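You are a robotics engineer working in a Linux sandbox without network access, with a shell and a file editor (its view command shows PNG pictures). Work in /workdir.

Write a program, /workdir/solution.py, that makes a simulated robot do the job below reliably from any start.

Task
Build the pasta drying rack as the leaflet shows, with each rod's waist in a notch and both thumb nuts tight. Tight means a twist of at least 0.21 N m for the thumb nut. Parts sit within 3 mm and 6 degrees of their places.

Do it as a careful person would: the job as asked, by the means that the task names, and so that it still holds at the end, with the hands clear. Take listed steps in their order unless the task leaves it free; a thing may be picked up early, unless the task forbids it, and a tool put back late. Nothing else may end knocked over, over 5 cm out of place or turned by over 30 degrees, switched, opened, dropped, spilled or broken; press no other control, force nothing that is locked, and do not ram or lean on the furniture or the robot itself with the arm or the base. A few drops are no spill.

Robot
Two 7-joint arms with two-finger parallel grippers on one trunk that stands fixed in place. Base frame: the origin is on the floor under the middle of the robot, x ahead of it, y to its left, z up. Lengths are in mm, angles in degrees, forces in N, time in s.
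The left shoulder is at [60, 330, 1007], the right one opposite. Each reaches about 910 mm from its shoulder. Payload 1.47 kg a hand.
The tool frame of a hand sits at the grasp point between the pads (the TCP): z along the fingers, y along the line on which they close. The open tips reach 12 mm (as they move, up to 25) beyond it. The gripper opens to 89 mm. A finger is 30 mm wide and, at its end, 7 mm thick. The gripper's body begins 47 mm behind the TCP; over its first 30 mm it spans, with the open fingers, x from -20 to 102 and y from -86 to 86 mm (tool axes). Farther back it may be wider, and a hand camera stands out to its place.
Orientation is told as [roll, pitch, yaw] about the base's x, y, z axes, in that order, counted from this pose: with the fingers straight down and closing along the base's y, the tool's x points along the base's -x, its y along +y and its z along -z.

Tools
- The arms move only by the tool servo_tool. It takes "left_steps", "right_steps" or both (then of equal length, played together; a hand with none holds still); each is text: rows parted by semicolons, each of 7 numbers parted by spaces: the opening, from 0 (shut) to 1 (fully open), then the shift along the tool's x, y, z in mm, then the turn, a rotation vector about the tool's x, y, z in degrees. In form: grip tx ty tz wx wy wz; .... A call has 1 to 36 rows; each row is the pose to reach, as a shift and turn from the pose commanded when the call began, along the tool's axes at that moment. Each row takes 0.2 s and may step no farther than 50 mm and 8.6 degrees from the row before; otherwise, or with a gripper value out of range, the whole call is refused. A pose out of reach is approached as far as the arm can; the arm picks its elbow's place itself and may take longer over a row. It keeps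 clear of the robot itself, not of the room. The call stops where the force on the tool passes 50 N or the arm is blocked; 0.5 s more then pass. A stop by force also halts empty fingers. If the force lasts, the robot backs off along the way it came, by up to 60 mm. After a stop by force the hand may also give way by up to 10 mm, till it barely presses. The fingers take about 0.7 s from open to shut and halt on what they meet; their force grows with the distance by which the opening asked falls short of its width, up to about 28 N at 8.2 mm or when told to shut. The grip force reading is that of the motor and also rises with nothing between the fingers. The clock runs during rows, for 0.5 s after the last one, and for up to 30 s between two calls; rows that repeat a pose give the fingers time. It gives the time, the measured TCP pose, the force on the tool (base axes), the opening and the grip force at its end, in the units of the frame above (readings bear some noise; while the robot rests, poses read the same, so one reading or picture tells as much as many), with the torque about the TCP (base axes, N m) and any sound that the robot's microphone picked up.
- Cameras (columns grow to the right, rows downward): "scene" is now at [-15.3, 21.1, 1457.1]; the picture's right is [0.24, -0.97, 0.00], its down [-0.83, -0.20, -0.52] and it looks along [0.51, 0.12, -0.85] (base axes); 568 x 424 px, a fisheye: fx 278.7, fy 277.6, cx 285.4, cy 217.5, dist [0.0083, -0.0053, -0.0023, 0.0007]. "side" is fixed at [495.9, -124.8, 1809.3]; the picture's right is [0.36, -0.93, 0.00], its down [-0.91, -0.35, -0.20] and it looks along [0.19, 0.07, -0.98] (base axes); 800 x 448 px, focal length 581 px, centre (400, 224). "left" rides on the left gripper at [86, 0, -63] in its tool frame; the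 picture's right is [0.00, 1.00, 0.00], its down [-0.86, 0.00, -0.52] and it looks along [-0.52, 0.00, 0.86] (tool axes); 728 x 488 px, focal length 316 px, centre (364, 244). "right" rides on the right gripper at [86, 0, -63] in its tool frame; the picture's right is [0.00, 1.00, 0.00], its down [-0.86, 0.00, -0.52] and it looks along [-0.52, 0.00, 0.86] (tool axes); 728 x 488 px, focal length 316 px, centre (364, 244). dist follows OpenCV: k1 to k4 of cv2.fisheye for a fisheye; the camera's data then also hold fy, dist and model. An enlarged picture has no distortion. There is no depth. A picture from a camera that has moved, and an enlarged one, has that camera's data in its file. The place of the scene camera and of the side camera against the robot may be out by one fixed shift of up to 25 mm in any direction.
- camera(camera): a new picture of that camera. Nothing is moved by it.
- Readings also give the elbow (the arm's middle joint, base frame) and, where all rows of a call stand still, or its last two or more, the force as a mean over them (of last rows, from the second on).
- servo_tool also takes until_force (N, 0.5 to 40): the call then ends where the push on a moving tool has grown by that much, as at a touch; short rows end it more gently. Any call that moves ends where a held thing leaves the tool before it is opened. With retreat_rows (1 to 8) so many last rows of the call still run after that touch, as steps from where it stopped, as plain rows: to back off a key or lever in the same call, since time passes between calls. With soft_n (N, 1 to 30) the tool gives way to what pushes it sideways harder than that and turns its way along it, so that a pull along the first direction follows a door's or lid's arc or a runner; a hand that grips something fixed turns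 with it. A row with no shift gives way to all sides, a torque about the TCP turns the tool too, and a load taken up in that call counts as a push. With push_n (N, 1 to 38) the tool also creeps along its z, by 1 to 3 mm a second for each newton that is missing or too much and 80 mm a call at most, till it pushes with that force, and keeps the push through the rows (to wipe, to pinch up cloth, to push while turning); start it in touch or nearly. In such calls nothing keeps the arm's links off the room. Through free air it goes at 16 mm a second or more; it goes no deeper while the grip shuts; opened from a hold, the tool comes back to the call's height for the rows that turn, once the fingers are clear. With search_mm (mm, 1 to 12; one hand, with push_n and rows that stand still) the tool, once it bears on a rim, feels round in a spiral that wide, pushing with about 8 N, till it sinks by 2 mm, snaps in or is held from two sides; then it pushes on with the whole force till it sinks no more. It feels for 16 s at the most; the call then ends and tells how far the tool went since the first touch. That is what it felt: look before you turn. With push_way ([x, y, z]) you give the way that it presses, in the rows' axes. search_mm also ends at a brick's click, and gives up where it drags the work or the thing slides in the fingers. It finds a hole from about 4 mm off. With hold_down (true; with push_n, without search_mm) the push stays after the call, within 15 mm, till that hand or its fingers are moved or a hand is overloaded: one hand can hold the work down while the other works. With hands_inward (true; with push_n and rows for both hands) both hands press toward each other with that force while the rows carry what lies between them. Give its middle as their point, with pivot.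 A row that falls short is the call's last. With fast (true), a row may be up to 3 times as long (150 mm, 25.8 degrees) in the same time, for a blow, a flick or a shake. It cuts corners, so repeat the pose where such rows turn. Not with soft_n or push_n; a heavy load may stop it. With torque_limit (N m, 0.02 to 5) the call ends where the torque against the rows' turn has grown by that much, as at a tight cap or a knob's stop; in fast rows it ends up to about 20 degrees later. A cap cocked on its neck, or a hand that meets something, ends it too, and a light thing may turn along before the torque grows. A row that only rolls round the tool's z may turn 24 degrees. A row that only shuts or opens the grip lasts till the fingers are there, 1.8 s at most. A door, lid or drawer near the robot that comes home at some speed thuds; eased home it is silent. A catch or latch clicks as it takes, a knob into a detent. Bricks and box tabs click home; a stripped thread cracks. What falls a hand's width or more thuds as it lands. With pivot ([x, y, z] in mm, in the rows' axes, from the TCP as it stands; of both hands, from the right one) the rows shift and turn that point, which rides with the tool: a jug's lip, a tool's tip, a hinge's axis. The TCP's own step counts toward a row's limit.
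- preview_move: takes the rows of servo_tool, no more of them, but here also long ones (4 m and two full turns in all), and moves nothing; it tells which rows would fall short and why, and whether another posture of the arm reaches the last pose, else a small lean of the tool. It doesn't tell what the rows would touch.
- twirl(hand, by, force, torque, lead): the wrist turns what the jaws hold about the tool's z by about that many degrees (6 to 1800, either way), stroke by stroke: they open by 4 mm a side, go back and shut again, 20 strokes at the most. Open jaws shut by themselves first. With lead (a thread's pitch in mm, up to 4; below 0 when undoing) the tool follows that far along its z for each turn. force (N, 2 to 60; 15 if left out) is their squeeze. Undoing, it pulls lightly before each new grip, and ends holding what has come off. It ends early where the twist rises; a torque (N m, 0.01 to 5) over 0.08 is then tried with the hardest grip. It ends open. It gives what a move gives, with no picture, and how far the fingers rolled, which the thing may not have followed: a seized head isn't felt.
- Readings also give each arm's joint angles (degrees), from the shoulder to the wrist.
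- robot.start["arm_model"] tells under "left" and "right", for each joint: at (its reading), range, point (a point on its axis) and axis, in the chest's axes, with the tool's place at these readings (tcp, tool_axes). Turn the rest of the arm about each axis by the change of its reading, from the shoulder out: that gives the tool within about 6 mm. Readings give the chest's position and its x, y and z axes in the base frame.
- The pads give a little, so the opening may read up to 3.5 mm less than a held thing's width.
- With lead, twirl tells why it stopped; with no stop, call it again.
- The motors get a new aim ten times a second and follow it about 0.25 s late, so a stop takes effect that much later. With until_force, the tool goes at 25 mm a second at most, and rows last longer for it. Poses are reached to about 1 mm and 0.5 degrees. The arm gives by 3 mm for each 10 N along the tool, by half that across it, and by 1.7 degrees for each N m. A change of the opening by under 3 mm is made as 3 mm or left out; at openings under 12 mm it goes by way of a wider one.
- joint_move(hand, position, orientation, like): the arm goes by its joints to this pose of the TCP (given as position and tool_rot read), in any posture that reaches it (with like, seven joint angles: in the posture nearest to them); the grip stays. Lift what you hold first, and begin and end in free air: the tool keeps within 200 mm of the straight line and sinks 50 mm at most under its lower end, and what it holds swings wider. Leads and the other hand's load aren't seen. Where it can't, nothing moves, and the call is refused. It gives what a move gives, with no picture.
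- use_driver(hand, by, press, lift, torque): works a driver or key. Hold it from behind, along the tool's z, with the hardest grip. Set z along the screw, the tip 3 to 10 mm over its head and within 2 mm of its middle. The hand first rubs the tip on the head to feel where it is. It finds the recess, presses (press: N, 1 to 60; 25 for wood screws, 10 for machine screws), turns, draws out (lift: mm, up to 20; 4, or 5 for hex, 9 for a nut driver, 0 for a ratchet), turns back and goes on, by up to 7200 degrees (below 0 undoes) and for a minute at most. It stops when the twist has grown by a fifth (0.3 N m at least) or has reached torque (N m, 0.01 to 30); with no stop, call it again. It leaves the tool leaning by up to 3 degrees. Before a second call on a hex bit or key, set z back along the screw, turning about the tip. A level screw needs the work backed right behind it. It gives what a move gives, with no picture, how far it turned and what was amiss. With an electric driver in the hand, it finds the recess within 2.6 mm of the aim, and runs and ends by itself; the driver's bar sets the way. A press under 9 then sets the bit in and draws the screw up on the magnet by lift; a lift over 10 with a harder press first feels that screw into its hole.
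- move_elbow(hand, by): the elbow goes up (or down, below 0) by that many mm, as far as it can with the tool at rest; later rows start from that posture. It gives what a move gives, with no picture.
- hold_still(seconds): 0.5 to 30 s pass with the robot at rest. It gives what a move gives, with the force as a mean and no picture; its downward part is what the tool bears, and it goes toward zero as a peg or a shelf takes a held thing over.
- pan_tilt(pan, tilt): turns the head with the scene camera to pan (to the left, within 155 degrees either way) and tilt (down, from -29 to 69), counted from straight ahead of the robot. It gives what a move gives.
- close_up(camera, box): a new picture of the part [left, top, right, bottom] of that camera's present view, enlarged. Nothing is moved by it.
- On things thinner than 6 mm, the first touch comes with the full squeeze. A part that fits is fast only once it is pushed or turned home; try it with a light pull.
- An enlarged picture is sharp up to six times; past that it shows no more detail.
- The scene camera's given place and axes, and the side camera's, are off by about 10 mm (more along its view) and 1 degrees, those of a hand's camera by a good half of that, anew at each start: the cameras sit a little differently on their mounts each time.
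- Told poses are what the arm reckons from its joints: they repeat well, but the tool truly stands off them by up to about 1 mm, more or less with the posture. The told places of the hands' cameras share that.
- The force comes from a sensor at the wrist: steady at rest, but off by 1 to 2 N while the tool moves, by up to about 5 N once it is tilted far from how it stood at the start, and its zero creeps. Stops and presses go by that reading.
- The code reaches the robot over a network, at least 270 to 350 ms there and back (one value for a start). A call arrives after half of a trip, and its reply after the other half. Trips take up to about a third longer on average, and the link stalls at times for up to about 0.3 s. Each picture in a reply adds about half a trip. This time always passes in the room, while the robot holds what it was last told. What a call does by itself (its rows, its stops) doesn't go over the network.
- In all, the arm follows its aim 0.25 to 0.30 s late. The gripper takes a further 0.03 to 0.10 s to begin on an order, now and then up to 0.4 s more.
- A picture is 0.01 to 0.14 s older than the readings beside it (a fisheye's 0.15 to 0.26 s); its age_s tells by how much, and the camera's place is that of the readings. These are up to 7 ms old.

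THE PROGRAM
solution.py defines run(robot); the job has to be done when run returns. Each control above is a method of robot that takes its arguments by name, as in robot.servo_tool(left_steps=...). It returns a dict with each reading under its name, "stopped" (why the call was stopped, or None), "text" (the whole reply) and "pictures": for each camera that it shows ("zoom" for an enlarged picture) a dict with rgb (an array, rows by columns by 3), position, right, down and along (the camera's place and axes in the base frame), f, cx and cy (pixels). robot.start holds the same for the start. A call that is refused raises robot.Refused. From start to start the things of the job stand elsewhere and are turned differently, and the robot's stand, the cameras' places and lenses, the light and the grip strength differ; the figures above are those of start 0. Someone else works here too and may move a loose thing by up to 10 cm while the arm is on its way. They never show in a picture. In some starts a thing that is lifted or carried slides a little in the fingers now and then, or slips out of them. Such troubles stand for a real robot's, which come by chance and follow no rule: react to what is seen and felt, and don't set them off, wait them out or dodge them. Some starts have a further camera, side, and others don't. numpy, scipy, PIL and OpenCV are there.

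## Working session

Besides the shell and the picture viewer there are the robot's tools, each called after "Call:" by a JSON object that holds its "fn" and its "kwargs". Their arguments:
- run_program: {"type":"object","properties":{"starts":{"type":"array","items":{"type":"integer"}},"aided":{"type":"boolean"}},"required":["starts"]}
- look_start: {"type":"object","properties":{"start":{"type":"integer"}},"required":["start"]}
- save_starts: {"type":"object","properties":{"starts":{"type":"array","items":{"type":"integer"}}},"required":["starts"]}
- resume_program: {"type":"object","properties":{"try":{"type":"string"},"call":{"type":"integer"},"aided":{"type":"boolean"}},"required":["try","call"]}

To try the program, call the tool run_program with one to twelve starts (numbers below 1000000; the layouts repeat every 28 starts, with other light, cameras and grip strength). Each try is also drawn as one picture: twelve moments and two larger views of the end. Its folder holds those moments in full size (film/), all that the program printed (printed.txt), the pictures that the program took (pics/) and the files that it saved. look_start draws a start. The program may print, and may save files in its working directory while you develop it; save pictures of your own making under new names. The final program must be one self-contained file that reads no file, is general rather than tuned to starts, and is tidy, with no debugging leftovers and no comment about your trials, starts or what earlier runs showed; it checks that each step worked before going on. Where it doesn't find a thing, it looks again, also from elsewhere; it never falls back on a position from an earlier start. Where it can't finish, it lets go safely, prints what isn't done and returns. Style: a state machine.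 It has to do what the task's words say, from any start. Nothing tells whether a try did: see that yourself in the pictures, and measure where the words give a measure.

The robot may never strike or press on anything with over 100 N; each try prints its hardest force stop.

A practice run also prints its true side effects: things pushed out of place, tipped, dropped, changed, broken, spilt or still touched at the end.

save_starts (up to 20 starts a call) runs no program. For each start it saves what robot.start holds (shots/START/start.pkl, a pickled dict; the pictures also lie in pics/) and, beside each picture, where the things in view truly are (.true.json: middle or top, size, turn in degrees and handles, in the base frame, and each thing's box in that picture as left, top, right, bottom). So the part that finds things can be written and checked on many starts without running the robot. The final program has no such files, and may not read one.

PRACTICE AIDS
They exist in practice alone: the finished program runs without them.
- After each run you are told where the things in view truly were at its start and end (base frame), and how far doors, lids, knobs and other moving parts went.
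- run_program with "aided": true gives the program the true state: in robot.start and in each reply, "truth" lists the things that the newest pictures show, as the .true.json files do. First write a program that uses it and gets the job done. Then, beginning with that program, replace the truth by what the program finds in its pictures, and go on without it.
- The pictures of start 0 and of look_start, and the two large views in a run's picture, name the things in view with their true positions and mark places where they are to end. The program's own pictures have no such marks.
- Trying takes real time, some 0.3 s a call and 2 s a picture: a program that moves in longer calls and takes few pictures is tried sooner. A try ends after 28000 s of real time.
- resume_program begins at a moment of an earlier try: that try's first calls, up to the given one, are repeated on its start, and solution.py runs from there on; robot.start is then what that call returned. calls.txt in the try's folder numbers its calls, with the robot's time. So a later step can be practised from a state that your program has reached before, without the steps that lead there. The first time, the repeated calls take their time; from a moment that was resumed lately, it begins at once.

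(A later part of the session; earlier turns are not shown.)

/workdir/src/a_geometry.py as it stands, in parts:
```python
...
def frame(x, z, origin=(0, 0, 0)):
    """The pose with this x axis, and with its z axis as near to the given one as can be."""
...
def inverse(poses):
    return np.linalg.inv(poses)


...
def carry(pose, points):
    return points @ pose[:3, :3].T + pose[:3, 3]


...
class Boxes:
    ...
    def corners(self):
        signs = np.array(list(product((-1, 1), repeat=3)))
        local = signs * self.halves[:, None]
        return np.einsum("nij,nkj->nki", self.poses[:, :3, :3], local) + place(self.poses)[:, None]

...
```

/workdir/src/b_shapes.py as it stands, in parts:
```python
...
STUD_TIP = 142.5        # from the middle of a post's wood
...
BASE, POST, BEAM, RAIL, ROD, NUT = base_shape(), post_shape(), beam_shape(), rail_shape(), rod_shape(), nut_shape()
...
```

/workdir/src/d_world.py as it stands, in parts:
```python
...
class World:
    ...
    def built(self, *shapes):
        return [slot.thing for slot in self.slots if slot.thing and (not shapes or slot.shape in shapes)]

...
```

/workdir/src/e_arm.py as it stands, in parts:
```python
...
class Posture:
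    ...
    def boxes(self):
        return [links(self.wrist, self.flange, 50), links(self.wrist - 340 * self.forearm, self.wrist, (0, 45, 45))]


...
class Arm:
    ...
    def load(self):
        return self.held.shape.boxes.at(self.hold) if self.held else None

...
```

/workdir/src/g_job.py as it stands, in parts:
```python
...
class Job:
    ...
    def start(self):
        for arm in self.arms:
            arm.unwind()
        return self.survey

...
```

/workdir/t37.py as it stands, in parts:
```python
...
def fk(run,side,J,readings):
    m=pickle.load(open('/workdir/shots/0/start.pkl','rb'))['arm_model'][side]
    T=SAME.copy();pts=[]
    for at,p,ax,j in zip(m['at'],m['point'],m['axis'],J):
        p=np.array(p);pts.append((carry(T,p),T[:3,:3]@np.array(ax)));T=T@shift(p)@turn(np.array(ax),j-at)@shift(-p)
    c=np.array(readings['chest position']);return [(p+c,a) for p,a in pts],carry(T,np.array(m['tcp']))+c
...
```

```bash
cd /workdir; cat src/f_*.py
```

```text
# ================================================================ planning

HOVER, NEAR = 75.0, 30.0    # how far back along the tool a hand looks at a part before it takes it
LIFT = 30.0
HOOK_DEPTH, HOOK_GAP = 10.0, 1.5    # how far below and behind a rim the fingers go to draw the base by it
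HOOK_LAG = 8.0                      # how far the base stays behind the fingers, as the arm gives
STRIDE = 40.0                       # how far one end of the base may be drawn ahead of the other

Pull = namedtuple("Pull", "arm opening start tools end")


def bar_grasp(width, lean, along, over):
    """The tool's pose on a long part, with the lowest corner of its fingertips so far beyond the part's axis."""
    rise = FINGER_HALF * abs(np.sin(np.radians(lean))) - over
    return aimed((along, 0, rise), 0, lean) @ shift(-fingertip(width) * Z)


def nut_grasp(lean, aside, depth, skew=0):
    """The tool's pose on a nut whose middle lies so far aside on the pads and so deep between them."""
    return aimed((0, 0, 0), 0, lean) @ turn(X, skew) @ shift((-aside, 0, depth - fingertip(27)))


class Handling:
    """How a kind of part is gripped and put in.

    Each grasp comes with a cost. The fitting ones keep the part's joint in the camera's view; the rough ones
    only serve to lay it down anew. The widths are those between the pads along its y and its z axis.
    The part is lowered into its seat from entry above it until it bears so hard. Its joints lie so far along it.
    """

    def __init__(self, widths, opening, release, entry, force, joints, fitting, rough):
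        self.widths, self.opening, self.release, self.entry, self.force = widths, opening, release, entry, force
        self.joints = np.outer(joints, X)
        self.grasps, self.costs = map(np.array, zip(*fitting, *rough))
        self.fitting = np.arange(len(self.grasps)) < len(fitting)


def rough_grasps(width, over, alongs, ends=(0,)):
    return [(turn(Z, end) @ bar_grasp(width, lean, along, over), 0.3 + abs(lean) / 150 + abs(along) / 150)
            for end, lean, along in product(ends, (-25, 0, 20, 35, 50), alongs)]


def rough_nut_grasps():
    pads = ((0, 4), (0, 7), (-7, 4), (7, 4), (-12, 3), (12, 3), (-10, 7), (10, 7))
    square = [(nut_grasp(lean, aside, depth), 0.3 + abs(aside) / 40 + (7 - depth) / 30)
              for lean, (aside, depth) in product(range(-165, 181, 15), pads)]
    skewed = [(nut_grasp(up + lean, aside, depth, skew), 1.0 + abs(skew) / 30 + abs(aside) / 40)
              for (up, depth), lean, aside, skew in product(((0, 1), (180, -2)), (-20, 0, 20), (-7, 0, 7),
                                                            (-20, -12, 12, 20))]
    by_faces = [(shift(-2 * Z) @ nut_grasp(0, aside, depth, skew), 0.6 + abs(aside) / 20 + (8 - depth) / 20)
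                for skew, (aside, depth) in product((-90, 90), ((0, 8), (-6, 7), (6, 7), (-9, 5), (9, 5)))]
    return square + skewed + by_faces


HANDLING = {
    POST: Handling((22, 22), 38, 44, 34, 6, [-POST.half[0]],
                   [(bar_grasp(22, lean, along + 0.7 * lean, over), abs(lean) / 40 + along / 100 + (11 - over) / 20)
                    for lean, along, over in product((-20, -10, 0, 10), (24, 40), (11, 8))],
                   rough_grasps(22, 7, (-50, 0, 50), (0, 180))),
    BEAM: Handling((30, 20), 44, 46, 50, 5, [-STUD_OFFSET, STUD_OFFSET],
                   [(bar_grasp(30, lean, along - lean, over), abs(lean - 10) / 50 + (7 - over) / 20 + 1 - along / 36)
                    for lean, along, over in product((0, 10, 20, 30), (36, 18, 0), (7, 4))],
                   rough_grasps(30, 5, (-60, 0, 60))),
    ROD: Handling((11.5, 11.5), 23, 18.5, 22, 2.5, [0],
                  [(bar_grasp(11.5, lean, along, over), abs(lean - 20) / 50 + abs(along + 45) / 60 + (8 - over) / 15)
                   for lean, along, over in product((10, 20, 30), (-55, -45, -36), (8, 6, 4))],
                  rough_grasps(11.5, 4, (-95, -45, 45, 95))),
    RAIL: Handling((26, 12), 40, 42, 30, 5, [-STUD_OFFSET, STUD_OFFSET],
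                   [(bar_grasp(26, lean, along - lean, 3), abs(lean - 10) / 50 + 1 - along / 36)
                    for lean, along in product((0, 10, 20, 30), (36, 18, 0))],
                   rough_grasps(26, 3, (-60, 0, 60))),
    NUT: Handling((27, 16), 39, 39, 12, 3, [0], [(nut_grasp(0, 0, 5.8), 0)], rough_nut_grasps()),
}


def lies_ready(thing):
    """A nut goes onto its stud only from lying flat, collar down."""
    return thing.shape is not NUT or thing.pose[2, 2] > 0.995


def ways_to_lie(thing):
    """For each way that a part may be laid on a spot: its pose there, and the poses from which it settles into it.

    A nut that is upside down is turned over by way of its rim.
    """
    shape, upright = thing.shape, thing.pose[2, 2]
    if shape is not NUT:
        ways = turn(Z, np.arange(0, 360 if shape is POST else 180, 30)) @ shift(shape.half[2] * Z)
        return [(way, [way]) for way in ways]
    yaws, flat, upside_down = turn(Z, np.arange(0, 360, 45)), shift(10 * Z), shift(6 * Z) @ turn(Y, 180)
    on_rim, nearly_on_rim = shift(14 * Z) @ turn(Y, 90), shift(14.8 * Z) @ turn(Y, 100)
    ways = [(flat, [flat, *(yaws @ shift(12.5 * Z) @ turn(Y, 25))] if upright < 0.95 else [flat])]
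    ways += [(yaw @ on_rim, [yaw @ on_rim, yaw @ nearly_on_rim]) for yaw in yaws if upright < 0.5]
    return ways + [(upside_down, [upside_down])] * int(upright < -0.5)


class Move:
    """A part for an arm to take by a grasp, and to bring to a slot or else to lay down at a pose."""

    def __init__(self, arm, thing, grasp, slot=None, pose=None):
        self.arm, self.thing, self.grasp, self.slot, self.pose = arm, thing, grasp, slot, pose
        self.handling = HANDLING[thing.shape]
        self.width = self.handling.widths[np.argmax(np.abs(grasp[1:3, 1]))]


class Planner:
    def __init__(self, world, arms):
        self.world, self.arms = world, arms
        self.failed = []    # the moves that went wrong since the rack last grew
        self.pulls = []     # the pulls on the base so far

    def start_of(self, slot):
        """Where a slot's part is when the hand has put it in."""
        return raised(self.world.seat(slot), NUT_RUN if slot.shape is NUT else 0.0)

    # ---- grasps

    def holds_at(self, arm, thing, pose, grasps, seating=False, slack=0.0):
        """For each grasp, the cost and the tool pose of the best way to hold a part that is at a pose."""
        handling, obstacles = HANDLING[thing.shape], self.world.obstacles(thing)
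        opening, lift = (handling.release, handling.entry) if seating else (handling.opening, LIFT)
        tools = pose @ thing.shape.symmetries @ grasps[:, None]
        costs = np.where(tools[..., 2, 2] < (0.3 if seating else -0.3), 0.0, np.inf)
        for back, up, gap in ((0, 0, 0.5), (NEAR if seating else HOVER, 0, 4), (NEAR / 2, 0, 0.5), (0, lift, 0.5)):
            probes, live = raised(backed(tools, back), up), np.isfinite(costs)
            costs[live] += arm.strain(probes[live], 1 + slack / 25) / 3
            live = np.isfinite(costs)
            if live.any():
                room = arm.clearance(probes[live], obstacles, opening) - gap
                costs[live] += np.where(room < -slack, np.inf, 0.2 * ramp(room, 3, 0))
        if thing.shape is ROD:
            costs += np.abs(tools[..., 2, 1])
        if arm.held is thing:
            costs += angle_between(axis(tools, 0), axis(arm.pose(), 0)) / 500
        best = np.arange(len(grasps)), costs.argmin(1)
        return costs[best], tools[best]

    def tool_at(self, move, pose=None):
        """The tool's pose for a move: to take its part at a pose, or else to bring it to its end as it is held."""
        grasp, seating = move.grasp, False
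        if pose is None:
            grasp, seating = inverse(move.arm.hold), move.slot is not None
            pose = self.start_of(move.slot) if seating else move.pose
        costs, tools = self.holds_at(move.arm, move.thing, pose, grasp[None], seating, slack=2.0)
        if not np.isfinite(costs[0]):
            raise Setback(f"the hand has no room or reach for the {move.thing.shape.name}")
        return tools[0]

    def access(self, thing, pose, wanted, seating=False):
        """The costs of holding a part at a pose, by arm and grasp, for the wanted ones of them."""
        costs, grasps = np.full(wanted.shape, np.inf), HANDLING[thing.shape].grasps
        for row, arm, chosen in zip(costs, self.arms, wanted):
            if chosen.any():
                row[chosen] = self.holds_at(arm, thing, pose, grasps[chosen], seating)[0]
        return costs

    def pickup(self, thing, wanted):
        """The costs of taking a part from where it lies. An arm that is already at work comes cheaper."""
        above = thing.shape.boxes.grown(-2).at(raised(thing.pose, np.array([8.0, 20.0])))
        buried = above.gap(boxes_of(other for other in self.world.loose if other is not thing)) < 0
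        waiting = np.array([[0.3 * arm.is_parked()] for arm in self.arms])
        return self.access(thing, thing.pose, wanted & (not buried)) + waiting

    # ---- places to lay a part down

    def spots(self, thing):
        """Free, level places for a part, well apart: each as the ways in which the part can lie there."""
        world = self.world
        points = np.array(list(product(np.arange(560, 800, 20.0), np.arange(-700, 450, 20.0), [0])))
        points = points[world.room_at(points) > 30]
        points[:, 2] = world.ground(points)
        crowd = boxes_of(other for other in world.loose if other is not thing) + world.rack_zone()
        room = Boxes(shift(points), np.ones_like(points)).gaps(crowd.grown(25))
        worth = room + np.minimum(world.room_at(points), 70) / 2 - np.abs(points[:, 0] - 640) / 8
        points = list(points[np.argsort(-worth)][np.sort(-worth) < 0])
        taken, spots = [], []
        for point in points:
            if len(taken) < 12 and all(length(point - other) > 85 for other in taken):
                ways = [(shift(point) @ rest, shift(point) @ np.array(starts)) for rest, starts in ways_to_lie(thing)]
                ways = [way for way in ways if self.can_lie(thing.shape, way[0], crowd)]
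                taken += [point] * bool(ways)
                spots += ways
        for rail, x in product(world.built(RAIL), (-72, 72)):       # where one hand can leave a nut for the other
            rest = shift(carry(rail.pose, x * X) + (RAIL.half[2] + 10) * Z)
            spots.append((rest, rest[None]))
        return spots

    def can_lie(self, shape, pose, crowd):
        world, boxes = self.world, shape.boxes.at(pose)
        outline = carry(pose, np.array(list(product(np.linspace(-1, 1, 41), (-1, 0, 1), (-1, 1)))) * (shape.half + 6))
        ground = world.ground(outline)
        level = np.ptp(ground) < 1 and abs(ground[0] - boxes.corners()[..., 2].min()) < 1
        return level and world.room_at(outline).min() > 8 and boxes.gap(crowd) > 20

    # ---- moves

    def choose(self, thing, costs, slot=None, poses=None):
        """The cheapest move by arm and grasp, of which those that have just failed come dearer."""
        for move in self.failed:
            if move.thing.shape is thing.shape:
                same = np.abs(move.handling.grasps - move.grasp).sum((1, 2)) < 1e-6
                costs = costs + 0.4 * np.outer([arm is move.arm for arm in self.arms], same)
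        arm, grasp = np.unravel_index(np.argmin(costs), costs.shape)
        if not np.isfinite(costs[arm, grasp]):
            return None
        pose = None if slot else poses[arm, grasp]
        return Move(self.arms[arm], thing, HANDLING[thing.shape].grasps[grasp], slot, pose)

    def by_way_of(self, thing, spots, wanted):
        """The least costs, by arm and grasp, of laying a part down on a spot and going on from there."""
        best, poses = np.full(wanted.shape, np.inf), np.zeros(wanted.shape + (4, 4))
        handling = HANDLING[thing.shape]
        for onward, releases in spots:
            suitable = (handling.grasps[:, 2, 2] < -0.95) | (releases[0, 2, 3] < TABLE_TOP + 100)
            for index, release in enumerate(releases):
                costs = self.access(thing, release, wanted & suitable) + handling.costs + onward
                costs += 0.5 * bool(index) + length(place(release) - place(thing.pose)) / 600
                costs += 0.8 * ramp(self.world.room_at(place(release)), 100, 30)
                poses[costs < best] = release
                best = np.minimum(best, costs)
        return best, poses

    def restage(self, thing, to_go):
        """The first of up to four moves that lay a part down anew, till it can be held by a grasp in to_go."""
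        everything = np.ones(to_go.shape, bool)
        here, spots = self.pickup(thing, everything), self.spots(thing)
        least, move = np.inf, None
        for further in range(4 if np.isfinite(here).any() else 0):
            onward = [(self.access(thing, rest, np.isfinite(to_go)) + to_go).min() for rest, _ in spots]
            useful = [(onward[i] + 1, spots[i][1]) for i in np.argsort(onward)[:24] if np.isfinite(onward[i])]
            costs, poses = self.by_way_of(thing, useful, np.isfinite(here))
            if (here + costs).min() < least:
                least, move = (here + costs).min(), self.choose(thing, here + costs, poses=poses)
            if least < 4.5 + 1.5 * further:
                break
            to_go = self.by_way_of(thing, useful, everything)[0]
        return move

    def fitting_costs(self, thing, slot=None):
        handling = HANDLING[thing.shape]
        wanted = np.tile(handling.fitting, (len(self.arms), 1))
        if slot is None:
            return np.where(wanted, handling.costs, np.inf)
        return self.access(thing, self.start_of(slot), wanted, seating=True) + handling.costs

    def direct(self, thing, slot):
        to_go = self.fitting_costs(thing, slot)
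        return self.choose(thing, self.pickup(thing, np.isfinite(to_go)) + to_go, slot)

    def fill(self, slots):
        """The next move toward filling the first of these slots, with the part farthest to the right if it can."""
        things = sorted((t for t in self.world.loose if t.shape is slots[0].shape), key=lambda t: t.pose[1, 3])
        things.sort(key=lies_ready, reverse=True)
        moves = chain((self.direct(thing, slots[0]) for thing in things if lies_ready(thing)),
                      (self.restage(thing, self.fitting_costs(thing, slots[0])) for thing in things))
        return next(filter(None, moves), None)

    def regrip(self, slot):
        """The move that takes hold again of a nut that is already on its stud."""
        move = self.choose(slot.thing, self.fitting_costs(slot.thing, slot), slot)
        if not move:
            raise Setback(f"no hand reaches the {slot}")
        return move

    def clear(self, zone):
        """The next move that takes a loose part out of a zone."""
        things = [thing for thing in self.world.loose if thing.boxes().gap(zone) < 0]
        return next(filter(None, (self.restage(thing, self.fitting_costs(thing)) for thing in things)), None)

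    def lay_down(self, arm):
        """A move that lays down what an arm holds, as it holds it."""
        thing, grasp = arm.held, inverse(arm.hold)
        poses = [releases[0] for _, releases in self.spots(thing)]
        costs = [self.holds_at(arm, thing, pose, grasp[None])[0][0] + length(place(pose) - place(thing.pose)) / 400
                 for pose in poses]
        if not np.isfinite(costs).any():
            return None
        return Move(arm, thing, grasp, pose=poses[int(np.argmin(costs))])

    # ---- drawing the base within reach

    def base_track(self):
        """The poses by which the base slides to its berth, keeping as clear of the boards as it can."""
        base, boards = self.world.base, boxes_of(self.world.boards)
        yaw, shares = bearing(axis(base.pose, 0)), np.linspace(0, 1, 21)
        best, track = -np.inf, None
        for aside, turned, early in product(range(-50, 51, 5), range(-12, 13, 3), (shares, np.sqrt(shares))):
            way = np.outer(shares, (BERTH - HOOK_LAG - base.pose[0, 3]) * X) + np.outer(early, aside * Y)
            poses = shift(place(base.pose) + way) @ turn(Z, yaw + early * turned)
            gaps = BASE.boxes.at(poses).gaps(boards)
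            worth = (np.minimum(gaps, 8).mean() + min(gaps.min(), 8)
                     - abs(aside) / 12 - abs(turned) / 5 - abs(yaw + turned - 90) / 4)
            if worth > best:
                best, track = worth, poses
        return track

    def stride(self, track):
        """The mortise that lags, and the poses of the base as that is drawn along a track and past the other."""
        base = self.world.base.pose
        offset = STUD_OFFSET if base[0, 0] > 0 else -STUD_OFFSET
        pivot, way = carry(base, -offset * X), place(track @ shift(offset * X))
        poses = [frame(offset * (spot - pivot), Z, spot) for spot in way if spot[0] > pivot[0] - STRIDE]
        return offset, poses @ shift(-offset * X)

    def hook(self, track, rim, room, opening, asides, press):
        """The best pull along a track with the backs of the fingers on a rim of the base that has so much room
        behind it, if there is one. The load makes the fingers ride up, so they aim deeper by press as they pull."""
        rims = track @ frame(-Y, Z, (*rim, BASE.half[2]))
        obstacles, best, pull = self.world.obstacles(self.world.base), np.inf, None
        for arm, first, last, aside in product(self.arms, range(22, 47, 4), range(14, 47, 4), asides):
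            leans = np.linspace(first, last, len(rims))
            depths = np.minimum(HOOK_DEPTH, (room - 2 * HOOK_GAP) * np.sin(np.radians(2 * leans)) / 2)
            sunk = depths / np.cos(np.radians(leans)) - fingertip(opening)
            tools = (rims @ shift(HOOK_GAP * X + arm.sign * aside * Y) @ turn(Y, -leans) @ POINTING_DOWN
                     @ shift(FINGER_HALF * X + np.outer(sunk, Z)))
            above = raised(tools[[0, 0, -1]], np.array([NEAR, HOVER, 2 * LIFT]))
            cost = max(arm.strain(tools, 0.8 if opening else 1.0).max(), arm.strain(above).max())
            cost += abs(first - last) / 100 + aside / 80 - depths.min() / 5
            cost += sum(is_near(tools[0], tried.start, 12, 3) for tried in self.pulls)
            if cost < best and arm.clearance(tools[:2], obstacles, opening).min() > 3:
                best, pull = cost, Pull(arm, opening, tools[0], backed(tools, -press), track[-1])
        return pull

    def pull(self):
        """The next pull on the base: all the way by its far edge, or one stride by a mortise if that is too far."""
        track = self.base_track()
        offset, stride = self.stride(track)
        pull = (self.hook(track, (0, -BASE.half[1]), np.inf, FULL_OPENING, (0, 15, 30), 17.0)
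                or self.hook(stride, (offset, MORTISE_HALF), 2 * MORTISE_HALF, 0.0, [0], 9.0))
        if not pull:
            raise Setback("no hand reaches the base")
        self.pulls.append(pull)
        return pull
```

```bash
cd /workdir; cat src/g_*.py; cat suffix.py; cat snap.py
```

```text
# ================================================================ the job

MOST_SETBACKS = 8       # in a row, with no part added between them
MOST_MOVES = 16         # likewise
TWIST = 0.3             # N m
STUD_PITCH = 1.0

# Where a nut feels for its stud, in the tool frame: beside it, right on it, and then round about.
NUT_TOUCHES = np.vstack([4.5 * Y, 0 * X, 1.6 * spokes(Z, 6), 3 * X, -3 * X])

# The rounds of a survey: for each arm, the spots that its camera looks down from, with the hand's heading.
SURVEY = ({"right": ((620, -620, 0), (680, -400, 0), (620, -180, 0)), "left": ((620, 300, 0), (680, 60, 0))},
          {"right": ((700, -700, -20), (560, -480, -30), (720, -290, 20), (520, -260, 40)),
           "left": ((700, 380, 20), (700, 150, -20), (520, 60, -40))})


class Job:
    """The state machine. Each state does one step, checks it, and returns the next state."""

    def __init__(self, robot):
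        link, self.world = Link(robot), World()
        self.arms = right, left = Arm(link, self.world, "right"), Arm(link, self.world, "left")
        right.other, left.other = left, right
        self.planner = Planner(self.world, self.arms)
        self.move = self.rescue = None      # the present move, and the last one made only to free a hand
        self.subject = None                 # the part to be examined
        self.setbacks = self.moves = self.most_done = 0
        self.inspected = False              # whether the rack has been looked over since it was last worked on

    def run(self):
        state = self.start
        while state:
            try:
                state = state()
            except Setback as setback:
                print(f"Setback in {state.__name__}: {setback}.")
                self.setbacks += 1
                if state in (self.pick, self.insert, self.release, self.set_down):
                    self.planner.failed.append(self.move)
                state = self.recover if self.setbacks < MOST_SETBACKS else self.finish

    # ---- states

    def start(self):
        for arm in self.arms:
            arm.unwind()
        return self.survey

    def survey(self):
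        """Looks the table over, and again from other spots if something is not found."""
        views = []
        for spots in SURVEY:
            for arm in sorted(self.arms, key=Arm.is_parked):
                views += arm.scan(spots[arm.side])
            if self.world.read(views):
                break
        if not self.world.base:
            raise Setback("the base is not in view")
        return self.choose

    def choose(self):
        world, slots = self.world, self.world.open_slots()
        done = sum(slot.done() for slot in world.slots)
        if done > self.most_done:
            self.most_done, self.setbacks, self.moves, self.planner.failed = done, 0, 0, []
        if not self.inspected and (not slots or slots[0].shape is RAIL):
            return self.inspect
        if not slots or self.moves == MOST_MOVES:
            return self.finish
        for thing in world.loose:
            due = slots[0].shape is NUT or thing.boxes().gap(world.rack_zone()) < 0
            if thing.shape is NUT and due and not thing.examined:
                self.subject = thing
                return self.examine
        self.inspected, self.moves = False, self.moves + 1
        if slots[0].thing:
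            self.move = self.planner.regrip(slots[0])
            return self.regrip
        self.move = self.planner.clear(world.rack_zone())
        if not self.move and not world.is_berthed() and not world.built():
            return self.draw_base
        self.move = self.move or self.planner.fill(slots)
        if not self.move:
            raise Setback(f"there is no part in view and in reach for the {slots[0]}")
        return self.pick

    def draw_base(self):
        """Hooks the base and slides it toward where the hands can reach over the rack."""
        base = self.world.base
        arm, opening, start, tools, end = self.planner.pull()
        grip = inverse(base.pose) @ start
        arm.travel(raised(start, HOVER))
        arm.set_opening(opening)
        self.world.place_rack([arm.look()], [base], 8)
        arm.line_up(raised(base.pose @ grip, NEAR), np.zeros((1, 3)), Z)
        if arm.feel(base.pose @ grip, -Z, 8) > 3:
            raise Setback("the fingers met something on their way to the base")
        arm.follow(tools)
        base.pose = end
        with suppress(Setback):     # the robot stops as the base leaves the fingers, as it would for a lost load
            arm.go(raised(tools[-1], LIFT), 8)
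        arm.go(raised(tools[-1], 2 * LIFT))
        self.sight_rack(arm, BASE)
        return self.choose

    def pick(self):
        """Looks at the part from close by, takes it and lifts it."""
        move = self.move
        arm, thing = move.arm, move.thing
        tool = self.planner.tool_at(move, thing.pose)
        arm.travel(backed(tool, HOVER))
        arm.set_opening(move.handling.opening)
        views = []
        for back in (HOVER, NEAR):
            arm.go(backed(tool, back))
            views.append(arm.look())
            if relocate(views, thing, self.world.others(thing)) < SURE:
                raise Setback(f"the {thing.shape.name} is not where it was seen")
            alike = thing.pose @ thing.shape.symmetries
            thing.pose = alike[np.argmin(length(rotation_vector(inverse(tool) @ alike @ move.grasp)))]
            tool = thing.pose @ move.grasp
        arm.line_up(backed(tool, NEAR - 4), np.zeros((1, 3)), axis(tool, 2))
        if arm.feel(tool, axis(tool, 2), 4) > 2.5:
            raise Setback(f"the fingers met something on their way to the {thing.shape.name}")
        arm.close_on(thing, move.width, move.grasp)
        arm.go(raised(arm.aim, LIFT), 10)
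        return self.insert if move.slot else self.set_down

    def insert(self):
        """Brings the part over its seat, aims it by sight and lowers it in."""
        move, planner = self.move, self.planner
        arm, slot, handling = move.arm, move.slot, move.handling
        self.sight_seat(arm, slot, raised(planner.tool_at(move), handling.entry))
        for _ in range(3):
            self.hover(move, handling.entry)
            tool = planner.tool_at(move)
            arm.line_up(raised(tool, handling.entry - 4), carry(arm.hold, handling.joints), Z)
            if slot.shape is NUT and self.start_nut(move, tool):
                return self.tighten
            if slot.shape is not NUT and self.lower_in(move, tool):
                return self.release
            arm.go(raised(arm.aim, handling.entry + 2 - arm.height_over(tool)), 8)
            self.sight_seat(arm, slot, arm.pose())
        raise Setback(f"the {slot} does not go into its seat")

    def release(self):
        """Lets go of a part in its seat, and sees that it stays there."""
        move = self.move
        self.world.put_in(move.slot, move.thing)
        move.arm.set_opening(move.handling.release)
        move.arm.withdraw()
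        if not self.world.holds(move.slot, [move.arm.look()]):
            raise Setback(f"the {move.slot} is not in its seat")
        return self.choose

    def regrip(self):
        """Brings the open fingers round a nut that is on its stud but not yet tight."""
        move = self.move
        arm = move.arm
        self.sight_seat(arm, move.slot, self.planner.tool_at(move, self.world.seat(move.slot)))
        tool = self.planner.tool_at(move, raised(self.world.seat(move.slot), 2))
        arm.travel(raised(tool, NEAR))
        arm.set_opening(move.handling.opening)
        if arm.feel(tool, -Z, 4) > 2.5:
            raise Setback(f"the fingers met something on their way to the {move.slot}")
        return self.tighten

    def tighten(self):
        """Runs the nut down its stud till the twist is reached, and checks that it had not merely jammed."""
        arm, slot = self.move.arm, self.move.slot
        seat = slot.thing.pose = self.world.seat(slot)
        centred = place(raised(seat, 2) @ self.move.grasp)
        for _ in range(6):
            turned, reached = arm.twirl(1440, TWIST, STUD_PITCH)
            slot.turned += turned
            arm.go(aimed(centred, bearing(axis(arm.pose(), 0))))
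            if reached:
                break
        arm.withdraw()
        run_down = slot.turned / 360 * STUD_PITCH > NUT_RUN / 2
        slot.tight = reached and run_down and self.world.holds(slot, [arm.look()])
        if not slot.tight:
            raise Setback(f"the {slot} did not run down tight")
        return self.choose

    def set_down(self):
        """Lays the part down at the chosen pose."""
        move = self.move
        arm, thing = move.arm, move.thing
        self.hover(move, LIFT)
        tool = self.planner.tool_at(move)
        arm.go(raised(tool, 12))
        if arm.feel(raised(tool, -4), -Z, 3) > 10:
            raise Setback(f"something is in the way of the {thing.shape.name}")
        arm.set_opening(move.handling.opening)
        arm.withdraw()
        self.subject = thing
        return self.examine

    def examine(self):
        """Looks at a loose part from two sides to see just how it lies."""
        thing = self.subject
        arm = min(self.arms, key=lambda arm: length(place(thing.pose) - arm.shoulder) + 200 * arm.is_parked())
        views = arm.look_at(carry(thing.pose, thing.shape.core), 150, 2, ignoring=[thing])
        if (locate_nut if thing.shape is NUT else locate)(views, thing, self.world.others(thing)) < SURE:
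            raise Setback(f"the {thing.shape.name} does not lie where it should")
        thing.examined = True
        return self.choose

    def inspect(self):
        """Looks the top of the rack over: before the rail covers the rods, and at the end."""
        world = self.world
        views = self.sight_rack(min(self.arms, key=Arm.is_parked), RAIL if world.built(RAIL) else BEAM)
        for slot in world.slots:
            if slot.thing and slot.shape in (ROD, RAIL, NUT) and not world.holds(slot, views):
                raise Setback(f"the {slot} does not show in its seat")
        self.inspected = True
        return self.choose

    def recover(self):
        """Frees the hands, laying down what they hold, so that the table can be surveyed anew."""
        for arm in self.arms:
            arm.back_off()
            if arm.held:
                self.move = self.rescue = None if self.move is self.rescue else self.planner.lay_down(arm)
                if self.move:
                    return self.set_down
                arm.let_go()
        return self.survey

    def finish(self):
        for arm in self.arms:
            for step in (arm.back_off, arm.let_go, arm.park):
                with suppress(Setback):
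                    step()
        left = [str(slot) for slot in self.world.slots if not slot.done()]
        if left or not self.inspected:
            print(f"Not done: {', '.join(left) or 'the last check of the rack'}.")
        else:
            print("The rack is built and both thumb nuts are tight.")

    # ---- steps that several states share

    def hover(self, move, height):
        """Holds the part so high over where it is to go, allowing for any slide in the fingers."""
        arm = move.arm
        arm.travel(raised(self.planner.tool_at(move), height))
        for _ in range(3):
            arm.check_hold(arm.look())
            goal = raised(self.planner.tool_at(move), height)
            if arm.is_at(goal, 3, 1.5):
                return
            arm.travel(goal)
        raise Setback(f"the {move.thing.shape.name} keeps sliding in the fingers")

    def lower_in(self, move, tool):
        """Lowers the part till it bears, feeling for its hole if need be. Tells whether it is in its seat."""
        arm, handling = move.arm, move.handling
        arm.feel(raised(tool, -4), -Z, handling.force)
        if move.slot.shape is not ROD and arm.height_over(tool) > handling.entry / 3:
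            arm.search(2 * handling.force)
            arm.feel(raised(tool, -4), -Z, handling.force)
        arm.check_hold(arm.look())
        return self.world.sits(move.slot, arm.held.pose)

    def start_nut(self, move, tool):
        """Sets the nut on its stud. It is on once it sinks deeper than it does with the stud beside its hole."""
        arm, heights = move.arm, []
        for aside in NUT_TOUCHES:
            spot = tool @ shift(aside)
            arm.line_up(raised(spot, max(heights, default=4) + 4), carry(arm.hold, move.handling.joints), Z)
            if arm.feel(raised(spot, -5), -Z, move.handling.force) < 1:
                break
            heights.append(arm.height_over(tool))
            if heights[-1] < heights[0] - 1.2:
                self.world.put_in(move.slot, move.thing)
                return True
        return False

    def sight_rack(self, arm, shape):
        """Looks at the base, the beam or the rail from above, and takes the rack's pose from that."""
        thing = self.world.base if shape is BASE else self.world.built(shape)[0]
        points = carry(thing.pose, np.outer((-135, 0, 135), X) + (shape.half[2] + 2) * Z)
        views = arm.look_at(points, 260, 2, ignoring=self.world.rack())
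        self.world.place_rack(views, [thing], 20)
        return views

    def sight_seat(self, arm, slot, tool):
        """Looks, with the part in hand, at what is to bear it."""
        world, views = self.world, []
        bearers = world.bearers(slot)
        for points in world.marks(slot):
            views += arm.look_at(points, 130, 1 if slot.shape in (POST, ROD) else 2, tool, [*bearers, slot.thing])
        world.place_rack(views, bearers, 6)
        return views


def run(robot):
    Job(robot).run()


# ======== DEV ONLY
import pickle, time, os, traceback
_LOG = open('log.txt', 'w'); _J = [None]; _N = [0]; _T = {}
def log(*a):
    print(*a, file=_LOG, flush=True)
def _pp(T): return '%s x%s z%s' % (place(T).round(1), axis(T, 0).round(3), axis(T, 2).round(3))
np.set_printoptions(suppress=True, linewidth=200)
_call = Link.call
def _logged(self, control, **k):
    t0 = time.time(); r = _call(self, control, **k); _N[0] += 1
    side = k.get('hand') or k.get('camera') or ('left' if 'left_steps' in k else 'right')
    if control == 'preview_move':
        if 'every row' not in r['text']: log('  #%d preview' % _N[0], r['text'][:300].replace('\n', ' '))
    elif control not in ('camera', 'hold_still'):
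        rows = k.get(side + '_steps', '').count(';') + 1
        extra = [l for l in r['text'].split('\n') if not l.startswith(('left_', 'right_', 'chest', 'head', 'time'))] if control == 'twirl' or 'search_mm' in k else ''
        log('  #%d %s %s n%d' % (_N[0], control[:5], side[0], rows), {a: b for a, b in k.items() if a in ('until_force', 'push_n')} or '', r[side + '_position'], r[side + '_tool_rot'], 'F', r[side + '_force'], 'w', r[side + '_gripper_width'], 'j', np.round(r[side + '_joint angles']).astype(int), 't%.0f' % r['time_s'], (r['stopped'] or '')[:130], r.get('sound') or '', extra)
    if r.get('truth'):
        T = r['truth']; _T['t'] = T if isinstance(T, list) else T['things']
    return r
Link.call = _logged
_SHAPES = {s.name: s for s in (BASE, POST, BEAM, RAIL, ROD, NUT, FRAME_BOARD, ROD_BOARD, STUD_END)}
def _th(t): return t and (t.shape.name, t.pose.copy())
def _state(job):
    w = job.world
    return dict(base=_th(w.base), boards=[_th(t) for t in w.boards], loose=[_th(t) for t in w.loose], slots=[(_th(s.thing), s.tight) for s in w.slots],
                arms=[dict(mount=a.mount, white=a.white, opening=a.opening, held=w.loose.index(a.held) if a.held in w.loose else None, hold=a.hold, held_width=a.held_width) for a in job.arms],
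                readings={k: v for k, v in job.arms[0].link.readings.items() if k not in ('pictures', 'truth')}, call=_N[0], done=job.most_done)
_picture = Arm.picture
def _saved(self):
    p = _picture(self); n = _N[0]
    pickle.dump(dict(pic=dict(p, rgb=cv2.imencode('.jpg', p['rgb'][..., ::-1], [1, 97])[1]), side=self.side, state=_state(_J[0]), truth=_T.get('t')), open('v%04d.pkl' % n, 'wb'))
    log('  #%d picture %s' % (n, self.side)); return p
Arm.picture = _saved
def _wrap(cls, name, after):
    f = getattr(cls, name)
    def g(self, *a, **k):
        before = after(self, a, None, None); r = None
        try:
            r = f(self, *a, **k); return r
        finally:
            after(self, a, r, (before,))
    setattr(cls, name, g)
def _d(a, b):
    m = inverse(a) @ b; return '%s %s' % (place(m).round(1), rotation_vector(m).round(1))
def _hold(self, a, r, b):
    if b is None: return self.hold.copy()
    log('    hold change', _d(b[0], self.hold), 'like %.2f' % likeness([a[0]], self.held, self.world.others(self.held)), _AG[0], max(_AG[1:])); _AG.clear()
_wrap(Arm, 'check_hold', _hold)
def _rack(self, a, r, b):
    if b is None: return [t.pose.copy() for t in self.rack()]
    log('    rack', [(t.shape.name, (place(t.pose) - place(p)).round(1).tolist()) for t, p in zip(self.rack()[:4], b[0])], 'like', [round(likeness(a[0], t, self.others(t)), 2) for t in a[1]], 'base', place(self.base.pose).round(1), bearing(axis(self.base.pose, 0)).round(2),
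        'tips', [carry(t.pose, STUD_TIP * X).round(1) for t in self.built(POST)])
_wrap(World, 'place_rack', _rack)
def _sits(self, a, r, b):
    if b: seat = self.seat(a[0]) if len(a) < 3 else a[2]; log('    sits', a[0], r, (place(a[1]) - place(seat)).round(1), angle_between(axis(a[1], 2 if a[0].shape is NUT else 0), axis(seat, 2 if a[0].shape is NUT else 0)).round(1))
_wrap(World, 'sits', _sits)
def _holds(self, a, r, b):
    if b: log('    holds', a[0], r, 'like %.2f' % likeness(a[1], a[0].thing, self.others(a[0].thing)))
_wrap(World, 'holds', _holds)
def _read(self, a, r, b):
    if b:
        for t in [self.base] * bool(self.base) + self.boards + self.loose: log('    ', t.shape.name, _pp(t.pose), 'like %.2f' % likeness(a[0], t, self.others(t)))
_wrap(World, 'read', _read)
_locate = locate
def locate(views, thing, others, reach=10.0):
    p = thing.pose; r = _locate(views, thing, others, reach)
    if _J[0] and _J[0].move and thing is _J[0].move.thing: log('    locate', thing.shape.name, (place(thing.pose) - place(p)).round(1), _pp(thing.pose), 'like %.2f' % r)
    return r
_locate_nut = locate_nut
def locate_nut(views, nut, others):
    p = nut.pose; r = _locate_nut(views, nut, others)
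    if _J[0] and nut is _J[0].subject:
        tr = [t for t in _T.get('t', []) if t['name'] == 'thumb nut' and length(t['centre'] - place(nut.pose)) < 30]
        log('    examined', (place(nut.pose) - place(p)).round(1), angle_between(axis(p, 2), axis(nut.pose, 2)).round(), _pp(nut.pose), 'like %.2f' % r, 'tilt %.0f' % angle_between(axis(nut.pose, 2), Z), [(t['centre'], t.get('tilt')) for t in tr])
    return r
_relocate = relocate
def relocate(views, thing, others):
    p = thing.pose; r = _relocate(views, thing, others)
    log('    relocate', thing.shape.name, (place(thing.pose) - place(p)).round(1), _pp(thing.pose), 'like %.2f' % r)
    return r
_agreement = agreement; _AG = []
def agreement(*a):
    r = _agreement(*a); _AG.append(round(float(r), 2)); return r
def _restore(job, st, big):
    w = job.world; mk = lambda t: t and Thing(_SHAPES[t[0]], t[1])
    w.base, w.boards, w.loose = mk(st['base']), [mk(t) for t in st['boards']], [mk(t) for t in st['loose']]
    for s, (t, tight) in zip(w.slots, st['slots']): s.thing, s.tight = mk(t), tight
    for a, d in zip(job.arms, st['arms']):
        a.mount, a.white, a.opening, a.hold, a.held_width = d['mount'], d['white'], d['opening'], d['hold'], d['held_width']
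        a.held = None if d['held'] is None else w.loose[d['held']]
    job.arms[0].link.readings = st['readings']; _N[0] = st['call']; job.most_done = st['done']
    if big: w.outline, w.room = big
    for a in job.arms: a.aim = a.taken_at = a.pose()
def run(robot):
    job = _J[0] = Job.__new__(Job); first = None
    resume = RESUME and pickle.load(open(RESUME, 'rb'))
    if resume: robot.start.update({k: v for k, v in resume['state']['readings'].items() if k not in robot.start})
    job.__init__(robot)
    if resume: _restore(job, resume['state'], pickle.load(open(os.path.dirname(RESUME) + '/room.pkl', 'rb'))); first = resume.get('name', 'choose')
    t0 = time.time()
    for name in ('start', 'survey', 'choose', 'draw_base', 'pick', 'insert', 'release', 'regrip', 'tighten', 'set_down', 'examine', 'inspect', 'recover', 'finish'):
        def make(name, f):
            def g():
                m = job.move
                log('== %s call %d real %.0f' % (name, _N[0], time.time() - t0), '%s %s -> %s g%s' % (m.arm.side, m.thing.shape.name, m.slot or _pp(m.pose), np.argmin(np.abs(m.handling.grasps - m.grasp).sum((1, 2)))) if name == 'pick' else '')
                if name in ('choose', 'survey', 'recover', 'inspect'):
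                    pickle.dump(dict(name=name, state=_state(job)), open('s%04d.pkl' % _N[0], 'wb'))
                    pickle.dump((job.world.outline, job.world.room), open('room.pkl', 'wb'))
                if STOP and STOP(job, name): return None
                try: return f()
                except Setback as e: log('!! SETBACK', e); raise
            g.__name__ = name; return g
        setattr(job, name, make(name, getattr(job, name)))
    if first: job.start = getattr(job, first)
    try: job.run()
    except Exception:
        log(traceback.format_exc()); print(traceback.format_exc()[-900:])
    print('calls', _N[0], 'real %.0f' % (time.time() - t0))
from vv import *
_S = {s.name: s for s in (BASE, POST, BEAM, RAIL, ROD, NUT, FRAME_BOARD, ROD_BOARD)}
def snap(run,n):
    r=glob.glob(f'/workdir/runs/{run}*')[0];st=pickle.load(open(r+'/s%04d.pkl'%n,'rb'))['state']
    W=World();mk=lambda t:t and Thing(_S[t[0]],t[1])
    W.base,W.boards,W.loose=mk(st['base']),[mk(t) for t in st['boards']],[mk(t) for t in st['loose']]
    for s,(t,tight) in zip(W.slots,st['slots']): s.thing,s.tight=mk(t),tight
    W.outline,W.room=pickle.load(open(r+'/room.pkl','rb'))
    L=FakeLink();L.readings=st['readings'];A=[Arm(L,W,s) for s in('right','left')];A[0].other,A[1].other=A[1],A[0]
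    return W,A,Planner(W,A),L
```

```bash
cd /workdir; cat t37.py; cat lg.sh; grep -n "SETBACK" runs/028_*/log.txt
```

```text
from vv import *
def fk(run,side,J,readings):
    m=pickle.load(open('/workdir/shots/0/start.pkl','rb'))['arm_model'][side]
    T=SAME.copy();pts=[]
    for at,p,ax,j in zip(m['at'],m['point'],m['axis'],J):
        p=np.array(p);pts.append((carry(T,p),T[:3,:3]@np.array(ax)));T=T@shift(p)@turn(np.array(ax),j-at)@shift(-p)
    c=np.array(readings['chest position']);return [(p+c,a) for p,a in pts],carry(T,np.array(m['tcp']))+c
for run,n,J in (('028_start32',271,[30,55,9,72,-17,32,42]),('028_start44',238,[29,57,13,68,-25,36,54])):
    v,W,a,d=load(run,n);pts,tcp=fk(run,'right',J,d['state']['readings'])
    print(run,'tcp',tcp.round(),'elbow',d['state']['readings']['right_elbow']);print([p.round().tolist() for p,_ in pts])
    T=a.pose()@shift(28*Z);P=Posture(a.shoulder,T[None]);print('model elbow',P.elbow.round(),'wrist',P.wrist.round(),'flange',P.flange.round(),'stretch',P.stretch)
    print('gaps',[round(b.gap(boxes_of(W.built())),1) for b in a.pieces(T[None],23)],[(t.shape.name,place(t.pose).round().tolist()) for t in W.built()])
#!/bin/bash
# lg.sh RUN [from_call to_call] : compact log
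f=$(ls -d runs/$1*|head -1)/log.txt
if [ -z "$2" ]; then grep -E "^==|^!!|sits|holds|Error|Traceback" $f | cut -c1-${W:-130}; else
awk -v a=$2 -v b=$3 '{ if (match($0,/#[0-9]+/)) n=substr($0,RSTART+1,RLENGTH-1)+0; else if (match($0,/call [0-9]+/)) n=substr($0,RSTART+5,RLENGTH-5)+0; if (n>=a && n<=b) print }' $f | sed -E "s/ j \[[^]]*\]//; s/\{'until_force': ([0-9.]+)\}/uf\1/; s/ +/ /g; s/, /,/g" | cut -c1-${W:-190}; fi
runs/028_start32/log.txt:287:!! SETBACK the fingers met something on their way to the rod
runs/028_start32/log.txt:437:!! SETBACK the rod slipped out of the fingers
runs/028_start39/log.txt:569:!! SETBACK the nut is not where it was seen
runs/028_start44/log.txt:256:!! SETBACK the fingers met something on their way to the rod
runs/028_start46/log.txt:600:!! SETBACK the nut does not lie where it should
runs/028_start82/log.txt:603:!! SETBACK the nut slipped out of the fingers
runs/028_start82/log.txt:634:!! SETBACK there is no part in view and in reach for the left nut
runs/028_start82/log.txt:662:!! SETBACK there is no part in view and in reach for the left nut
runs/028_start82/log.txt:690:!! SETBACK there is no part in view and in reach for the left nut
runs/028_start82/log.txt:718:!! SETBACK there is no part in view and in reach for the left nut
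```

```bash
cd /workdir; sed -n 272,290p runs/028_start32/log.txt | cut -c1-260; echo; sed -n 243,258p runs/028_start44/log.txt | cut -c1-260; python3 t37.py; python3 -c "
import pickle
m=pickle.load(open('/workdir/shots/0/start.pkl','rb'))['arm_model']
print(m['right'])"
```

```text
  #262 picture right
    sits rod 2 True [ 0.6 -0.2 -1.6] 179.4
    holds rod 2 True like 0.89
== choose call 262 real 691 
== pick call 262 real 691 right rod -> rod 3 g12
  #264 servo r n14  [644.2, 96.7, 859.7] [-10.3, 19.8, -177.9] F [0.2, 0.5, -1.0] w 18.4 j [ 28  42  11  82 -16  34  43] t424   
  #265 servo r n2  [644.0, 96.8, 860.2] [-10.4, 19.8, -177.9] F [0.1, 0.2, -0.9] w 22.4 j [ 28  42  11  83 -16  34  43] t426   
  #266 servo r n2  [643.9, 97.9, 860.2] [-10.4, 19.8, -177.9] F [-0.2, 0.5, -1.1] w 22.4 j [ 28  42  11  82 -16  34  43] t427   
  #268 picture right
    relocate rod [ 1.1  0.4 -0.2] [723.3 121.5 770.3] x[0.995 0.096 0.002] z[-0.002 -0.     1.   ] like 0.88
  #269 servo r n3  [660.5, 107.4, 817.5] [-10.3, 19.8, -177.9] F [0.0, 0.4, -0.9] w 22.4 j [ 29  50  10  76 -17  33  43] t431   
  #271 picture right
    relocate rod [-0.4 -0.1 -0.4] [722.9 121.3 769.8] x[0.995 0.095 0.005] z[-0.005 -0.     1.   ] like 0.86
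  #272 servo r n2  [661.4, 107.2, 814.2] [-10.9, 19.9, -178.1] F [0.0, 0.7, -0.8] w 22.4 j [ 29  50  10  76 -16  32  43] t434   
  #273 servo r n7 {'until_force': 4} [673.0, 114.6, 799.0] [-11.3, 20.6, -178.3] F [-0.2, 0.5, -0.9] w 22.4 j [ 30  55   9  72 -17  32  42] t436   
!! SETBACK the fingers met something on their way to the rod
== recover call 273 real 711 
  #274 servo r n2  [673.0, 114.9, 798.8] [-11.2, 20.8, -178.2] F [-0.2, 0.3, -1.0] w 28.6 j [ 30  55   9  72 -17  31  42] t438   
  #275 servo r n7  [646.3, 98.5, 854.5] [-10.8, 20.0, -178.1] F [0.2, 0.8, -1.3] w 28.6 j [ 29  43  10  82 -16  33  42] t440   

    holds rod 2 True like 0.92
== choose call 229 real 654 
== pick call 229 real 654 right rod -> rod 3 g12
  #231 servo r n14  [642.1, 108.4, 857.8] [-10.5, 19.7, 175.7] F [-0.7, -0.1, 0.0] w 18.9 j [ 27  44  15  80 -25  37  56] t384   
  #232 servo r n2  [642.0, 108.4, 858.3] [-10.5, 19.8, 175.7] F [-0.5, 0.1, 0.1] w 22.9 j [ 27  44  15  80 -25  37  56] t385   
  #233 servo r n2  [642.1, 109.5, 858.2] [-10.5, 19.8, 175.7] F [-0.3, -0.3, 0.1] w 22.9 j [ 27  44  15  79 -25  37  56] t386   
  #235 picture right
    relocate rod [ 0.9 -0.2 -0.1] [722.1 124.2 769.1] x[ 1.    -0.012 -0.001] z[ 0.001 -0.     1.   ] like 0.91
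  #236 servo r n3  [657.9, 116.5, 817.1] [-10.5, 19.3, 175.7] F [-0.9, -0.1, 0.4] w 22.9 j [ 28  52  14  73 -25  36  55] t390   
  #238 picture right
    relocate rod [-0.1 -0.1 -0.1] [722.  124.2 768.9] x[ 1.    -0.011 -0.002] z[ 0.002 -0.     1.   ] like 0.86
  #239 servo r n2  [659.6, 117.1, 814.0] [-10.6, 19.3, 175.7] F [-0.6, -0.3, 0.5] w 22.9 j [ 28  53  14  73 -25  36  55] t393   
  #240 servo r n7 {'until_force': 4} [669.6, 122.7, 794.1] [-10.8, 19.6, 175.6] F [-0.2, 0.1, 0.1] w 22.9 j [ 29  57  13  68 -25  36  54] t395   
!! SETBACK the fingers met something on their way to the rod
== recover call 240 real 674 
  #241 servo r n2  [670.3, 122.4, 794.2] [-10.9, 19.9, 175.7] F [-0.6, 0.0, 0.0] w 28.8 j [ 29  57  13  68 -25  35  54] t397   
028_start32 tcp [670. 111. 791.] elbow [280.0, -196.2, 1155.0]
[[60.0, -330.0, 1007.0], [60.0, -330.0, 1007.0], [268.0, -210.0, 1175.0], [289.0, -188.0, 1133.0], [541.0, 12.0, 991.0], [541.0, 12.0, 991.0], [621.0, 83.0, 929.0]]
model elbow [[ 277. -170. 1134.]] wrist [[535.  20. 992.]] flange [[ 589.   65. 1020.]] stretch [590.17033911]
gaps [np.float64(40.0), np.float64(22.3), np.float64(26.7)] [('post', [606.0, -52.0, 850.0]), ('post', [602.0, -287.0, 850.0]), ('beam', [604.0, -171.0, 962.0]), ('rod', [603.0, -265.0, 965.0]), ('rod', [604.0, -238.0, 965.0])]
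028_start44 tcp [669. 122. 793.] elbow [285.1, -195.0, 1148.1]
[[60.0, -330.0, 1007.0], [60.0, -330.0, 1007.0], [275.0, -211.0, 1166.0], [294.0, -187.0, 1124.0], [543.0, 25.0, 997.0], [543.0, 25.0, 997.0], [618.0, 98.0, 932.0]]
model elbow [[ 276. -165. 1128.]] wrist [[534.  32. 993.]] flange [[ 584.   82. 1020.]] stretch [596.08665155]
gaps [np.float64(40.0), np.float64(7.7), np.float64(22.9)] [('post', [603.0, -21.0, 851.0]), ('post', [595.0, -257.0, 851.0]), ('beam', [599.0, -140.0, 963.0]), ('rod', [596.0, -234.0, 967.0]), ('rod', [597.0, -207.0, 966.0])]
{'at': [83.58, -25.88, -48.32, 114.04, -19.19, 84.11, -139.64], 'range': [[-175.0, 175.0], [-116.0, 118.0], [-175.0, 175.0], [-3.0, 181.0], [-175.0, 175.0], [-95.0, 178.0], [-175.0, 175.0]], 'point': [[60.0, -330.0, 0.0], [60.0, -330.0, 0.0], [45.7, -457.1, 263.6], [88.2, -430.3, 278.8], [370.1, -224.5, 316.9], [370.1, -224.5, 316.9], [428.2, -175.3, 220.0]], 'axis': [[0.0, 0.0, 1.0], [-0.9937, 0.1118, 0.0], [-0.0488, -0.4338, 0.8997], [-0.5857, 0.7421, 0.326], [0.7588, 0.6434, -0.1014], [-0.6468, 0.7626, -0.0009], [0.0015, 0.0, -1.0]], 'slides': [False, False, False, False, False, False, False], 'tcp': [428.5, -175.3, 70.2], 'tool_axes': [[-1.0, 0.001, -0.0015], [0.001, 1.0, 0.0], [0.0015, 0.0, -1.0]]}
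```

```bash
cd /workdir; cat > t39.py <<'E'
from t37 import *
print()
for run,n,J,tcpz in (('028_start32',271,[30,55,9,72,-17,32,42],[673,114.6,799]),('028_start44',238,[29,57,13,68,-25,36,54],[669.6,122.7,794.1])):
    v,W,a,d=load(run,n);pts,tcp=fk(run,'right',J,d['state']['readings'])
    w=pts[5][0]+np.array(tcpz)-tcp;f=pts[4][1];j6=pts[5][1]
    F=frame(f,j6,w)
    print(run,'f',f.round(2),'j6',j6.round(2),'w',w.round())
    post=W.built(POST)[0];beam=W.built(BEAM)[0]
    print(' stud tip',carry(inverse(F),carry(post.pose,STUD_TIP*X)).round())
    c=beam.boxes().corners()[0];c=c[(c[:,2]>965)&(c[:,1]>-100)]
    print(' beam corners',carry(inverse(F),c).round().tolist())
    for r in W.built(ROD): print(' rod ends',carry(inverse(F),carry(r.pose,np.outer([-120,120],X))).round().tolist())
E
python3 t39.py | tail -12; ls runs/028_start32/film
```

```text
gaps [np.float64(40.0), np.float64(7.7), np.float64(22.9)] [('post', [603.0, -21.0, 851.0]), ('post', [595.0, -257.0, 851.0]), ('beam', [599.0, -140.0, 963.0]), ('rod', [596.0, -234.0, 967.0]), ('rod', [597.0, -207.0, 966.0])]

028_start32 f [ 0.61  0.52 -0.59] j6 [-0.71  0.7  -0.11] w [ 544.   16. 1000.]
 stud tip [  6.  16. -91.]
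 beam corners [[36.0, 21.0, -90.0], [18.0, 31.0, -68.0]]
 rod ends [[-163.0, 183.0, -148.0], [-18.0, 102.0, -321.0]]
 rod ends [[-149.0, 170.0, -129.0], [-4.0, 90.0, -303.0]]
028_start44 f [ 0.6   0.57 -0.55] j6 [-0.76  0.63 -0.17] w [543.  26. 997.]
 stud tip [ 11.  13. -75.]
 beam corners [[40.0, 18.0, -74.0], [22.0, 25.0, -51.0]]
 rod ends [[-171.0, 173.0, -106.0], [-28.0, 122.0, -292.0]]
 rod ends [[-155.0, 161.0, -89.0], [-12.0, 107.0, -275.0]]
00_0s.png
01_54s.png
02_94s.png
03_150s.png
04_217s.png
05_308s.png
06_425s.png
07_582s.png
08_764s.png
09_940s.png
10_1149s.png
11_1360s.png
```

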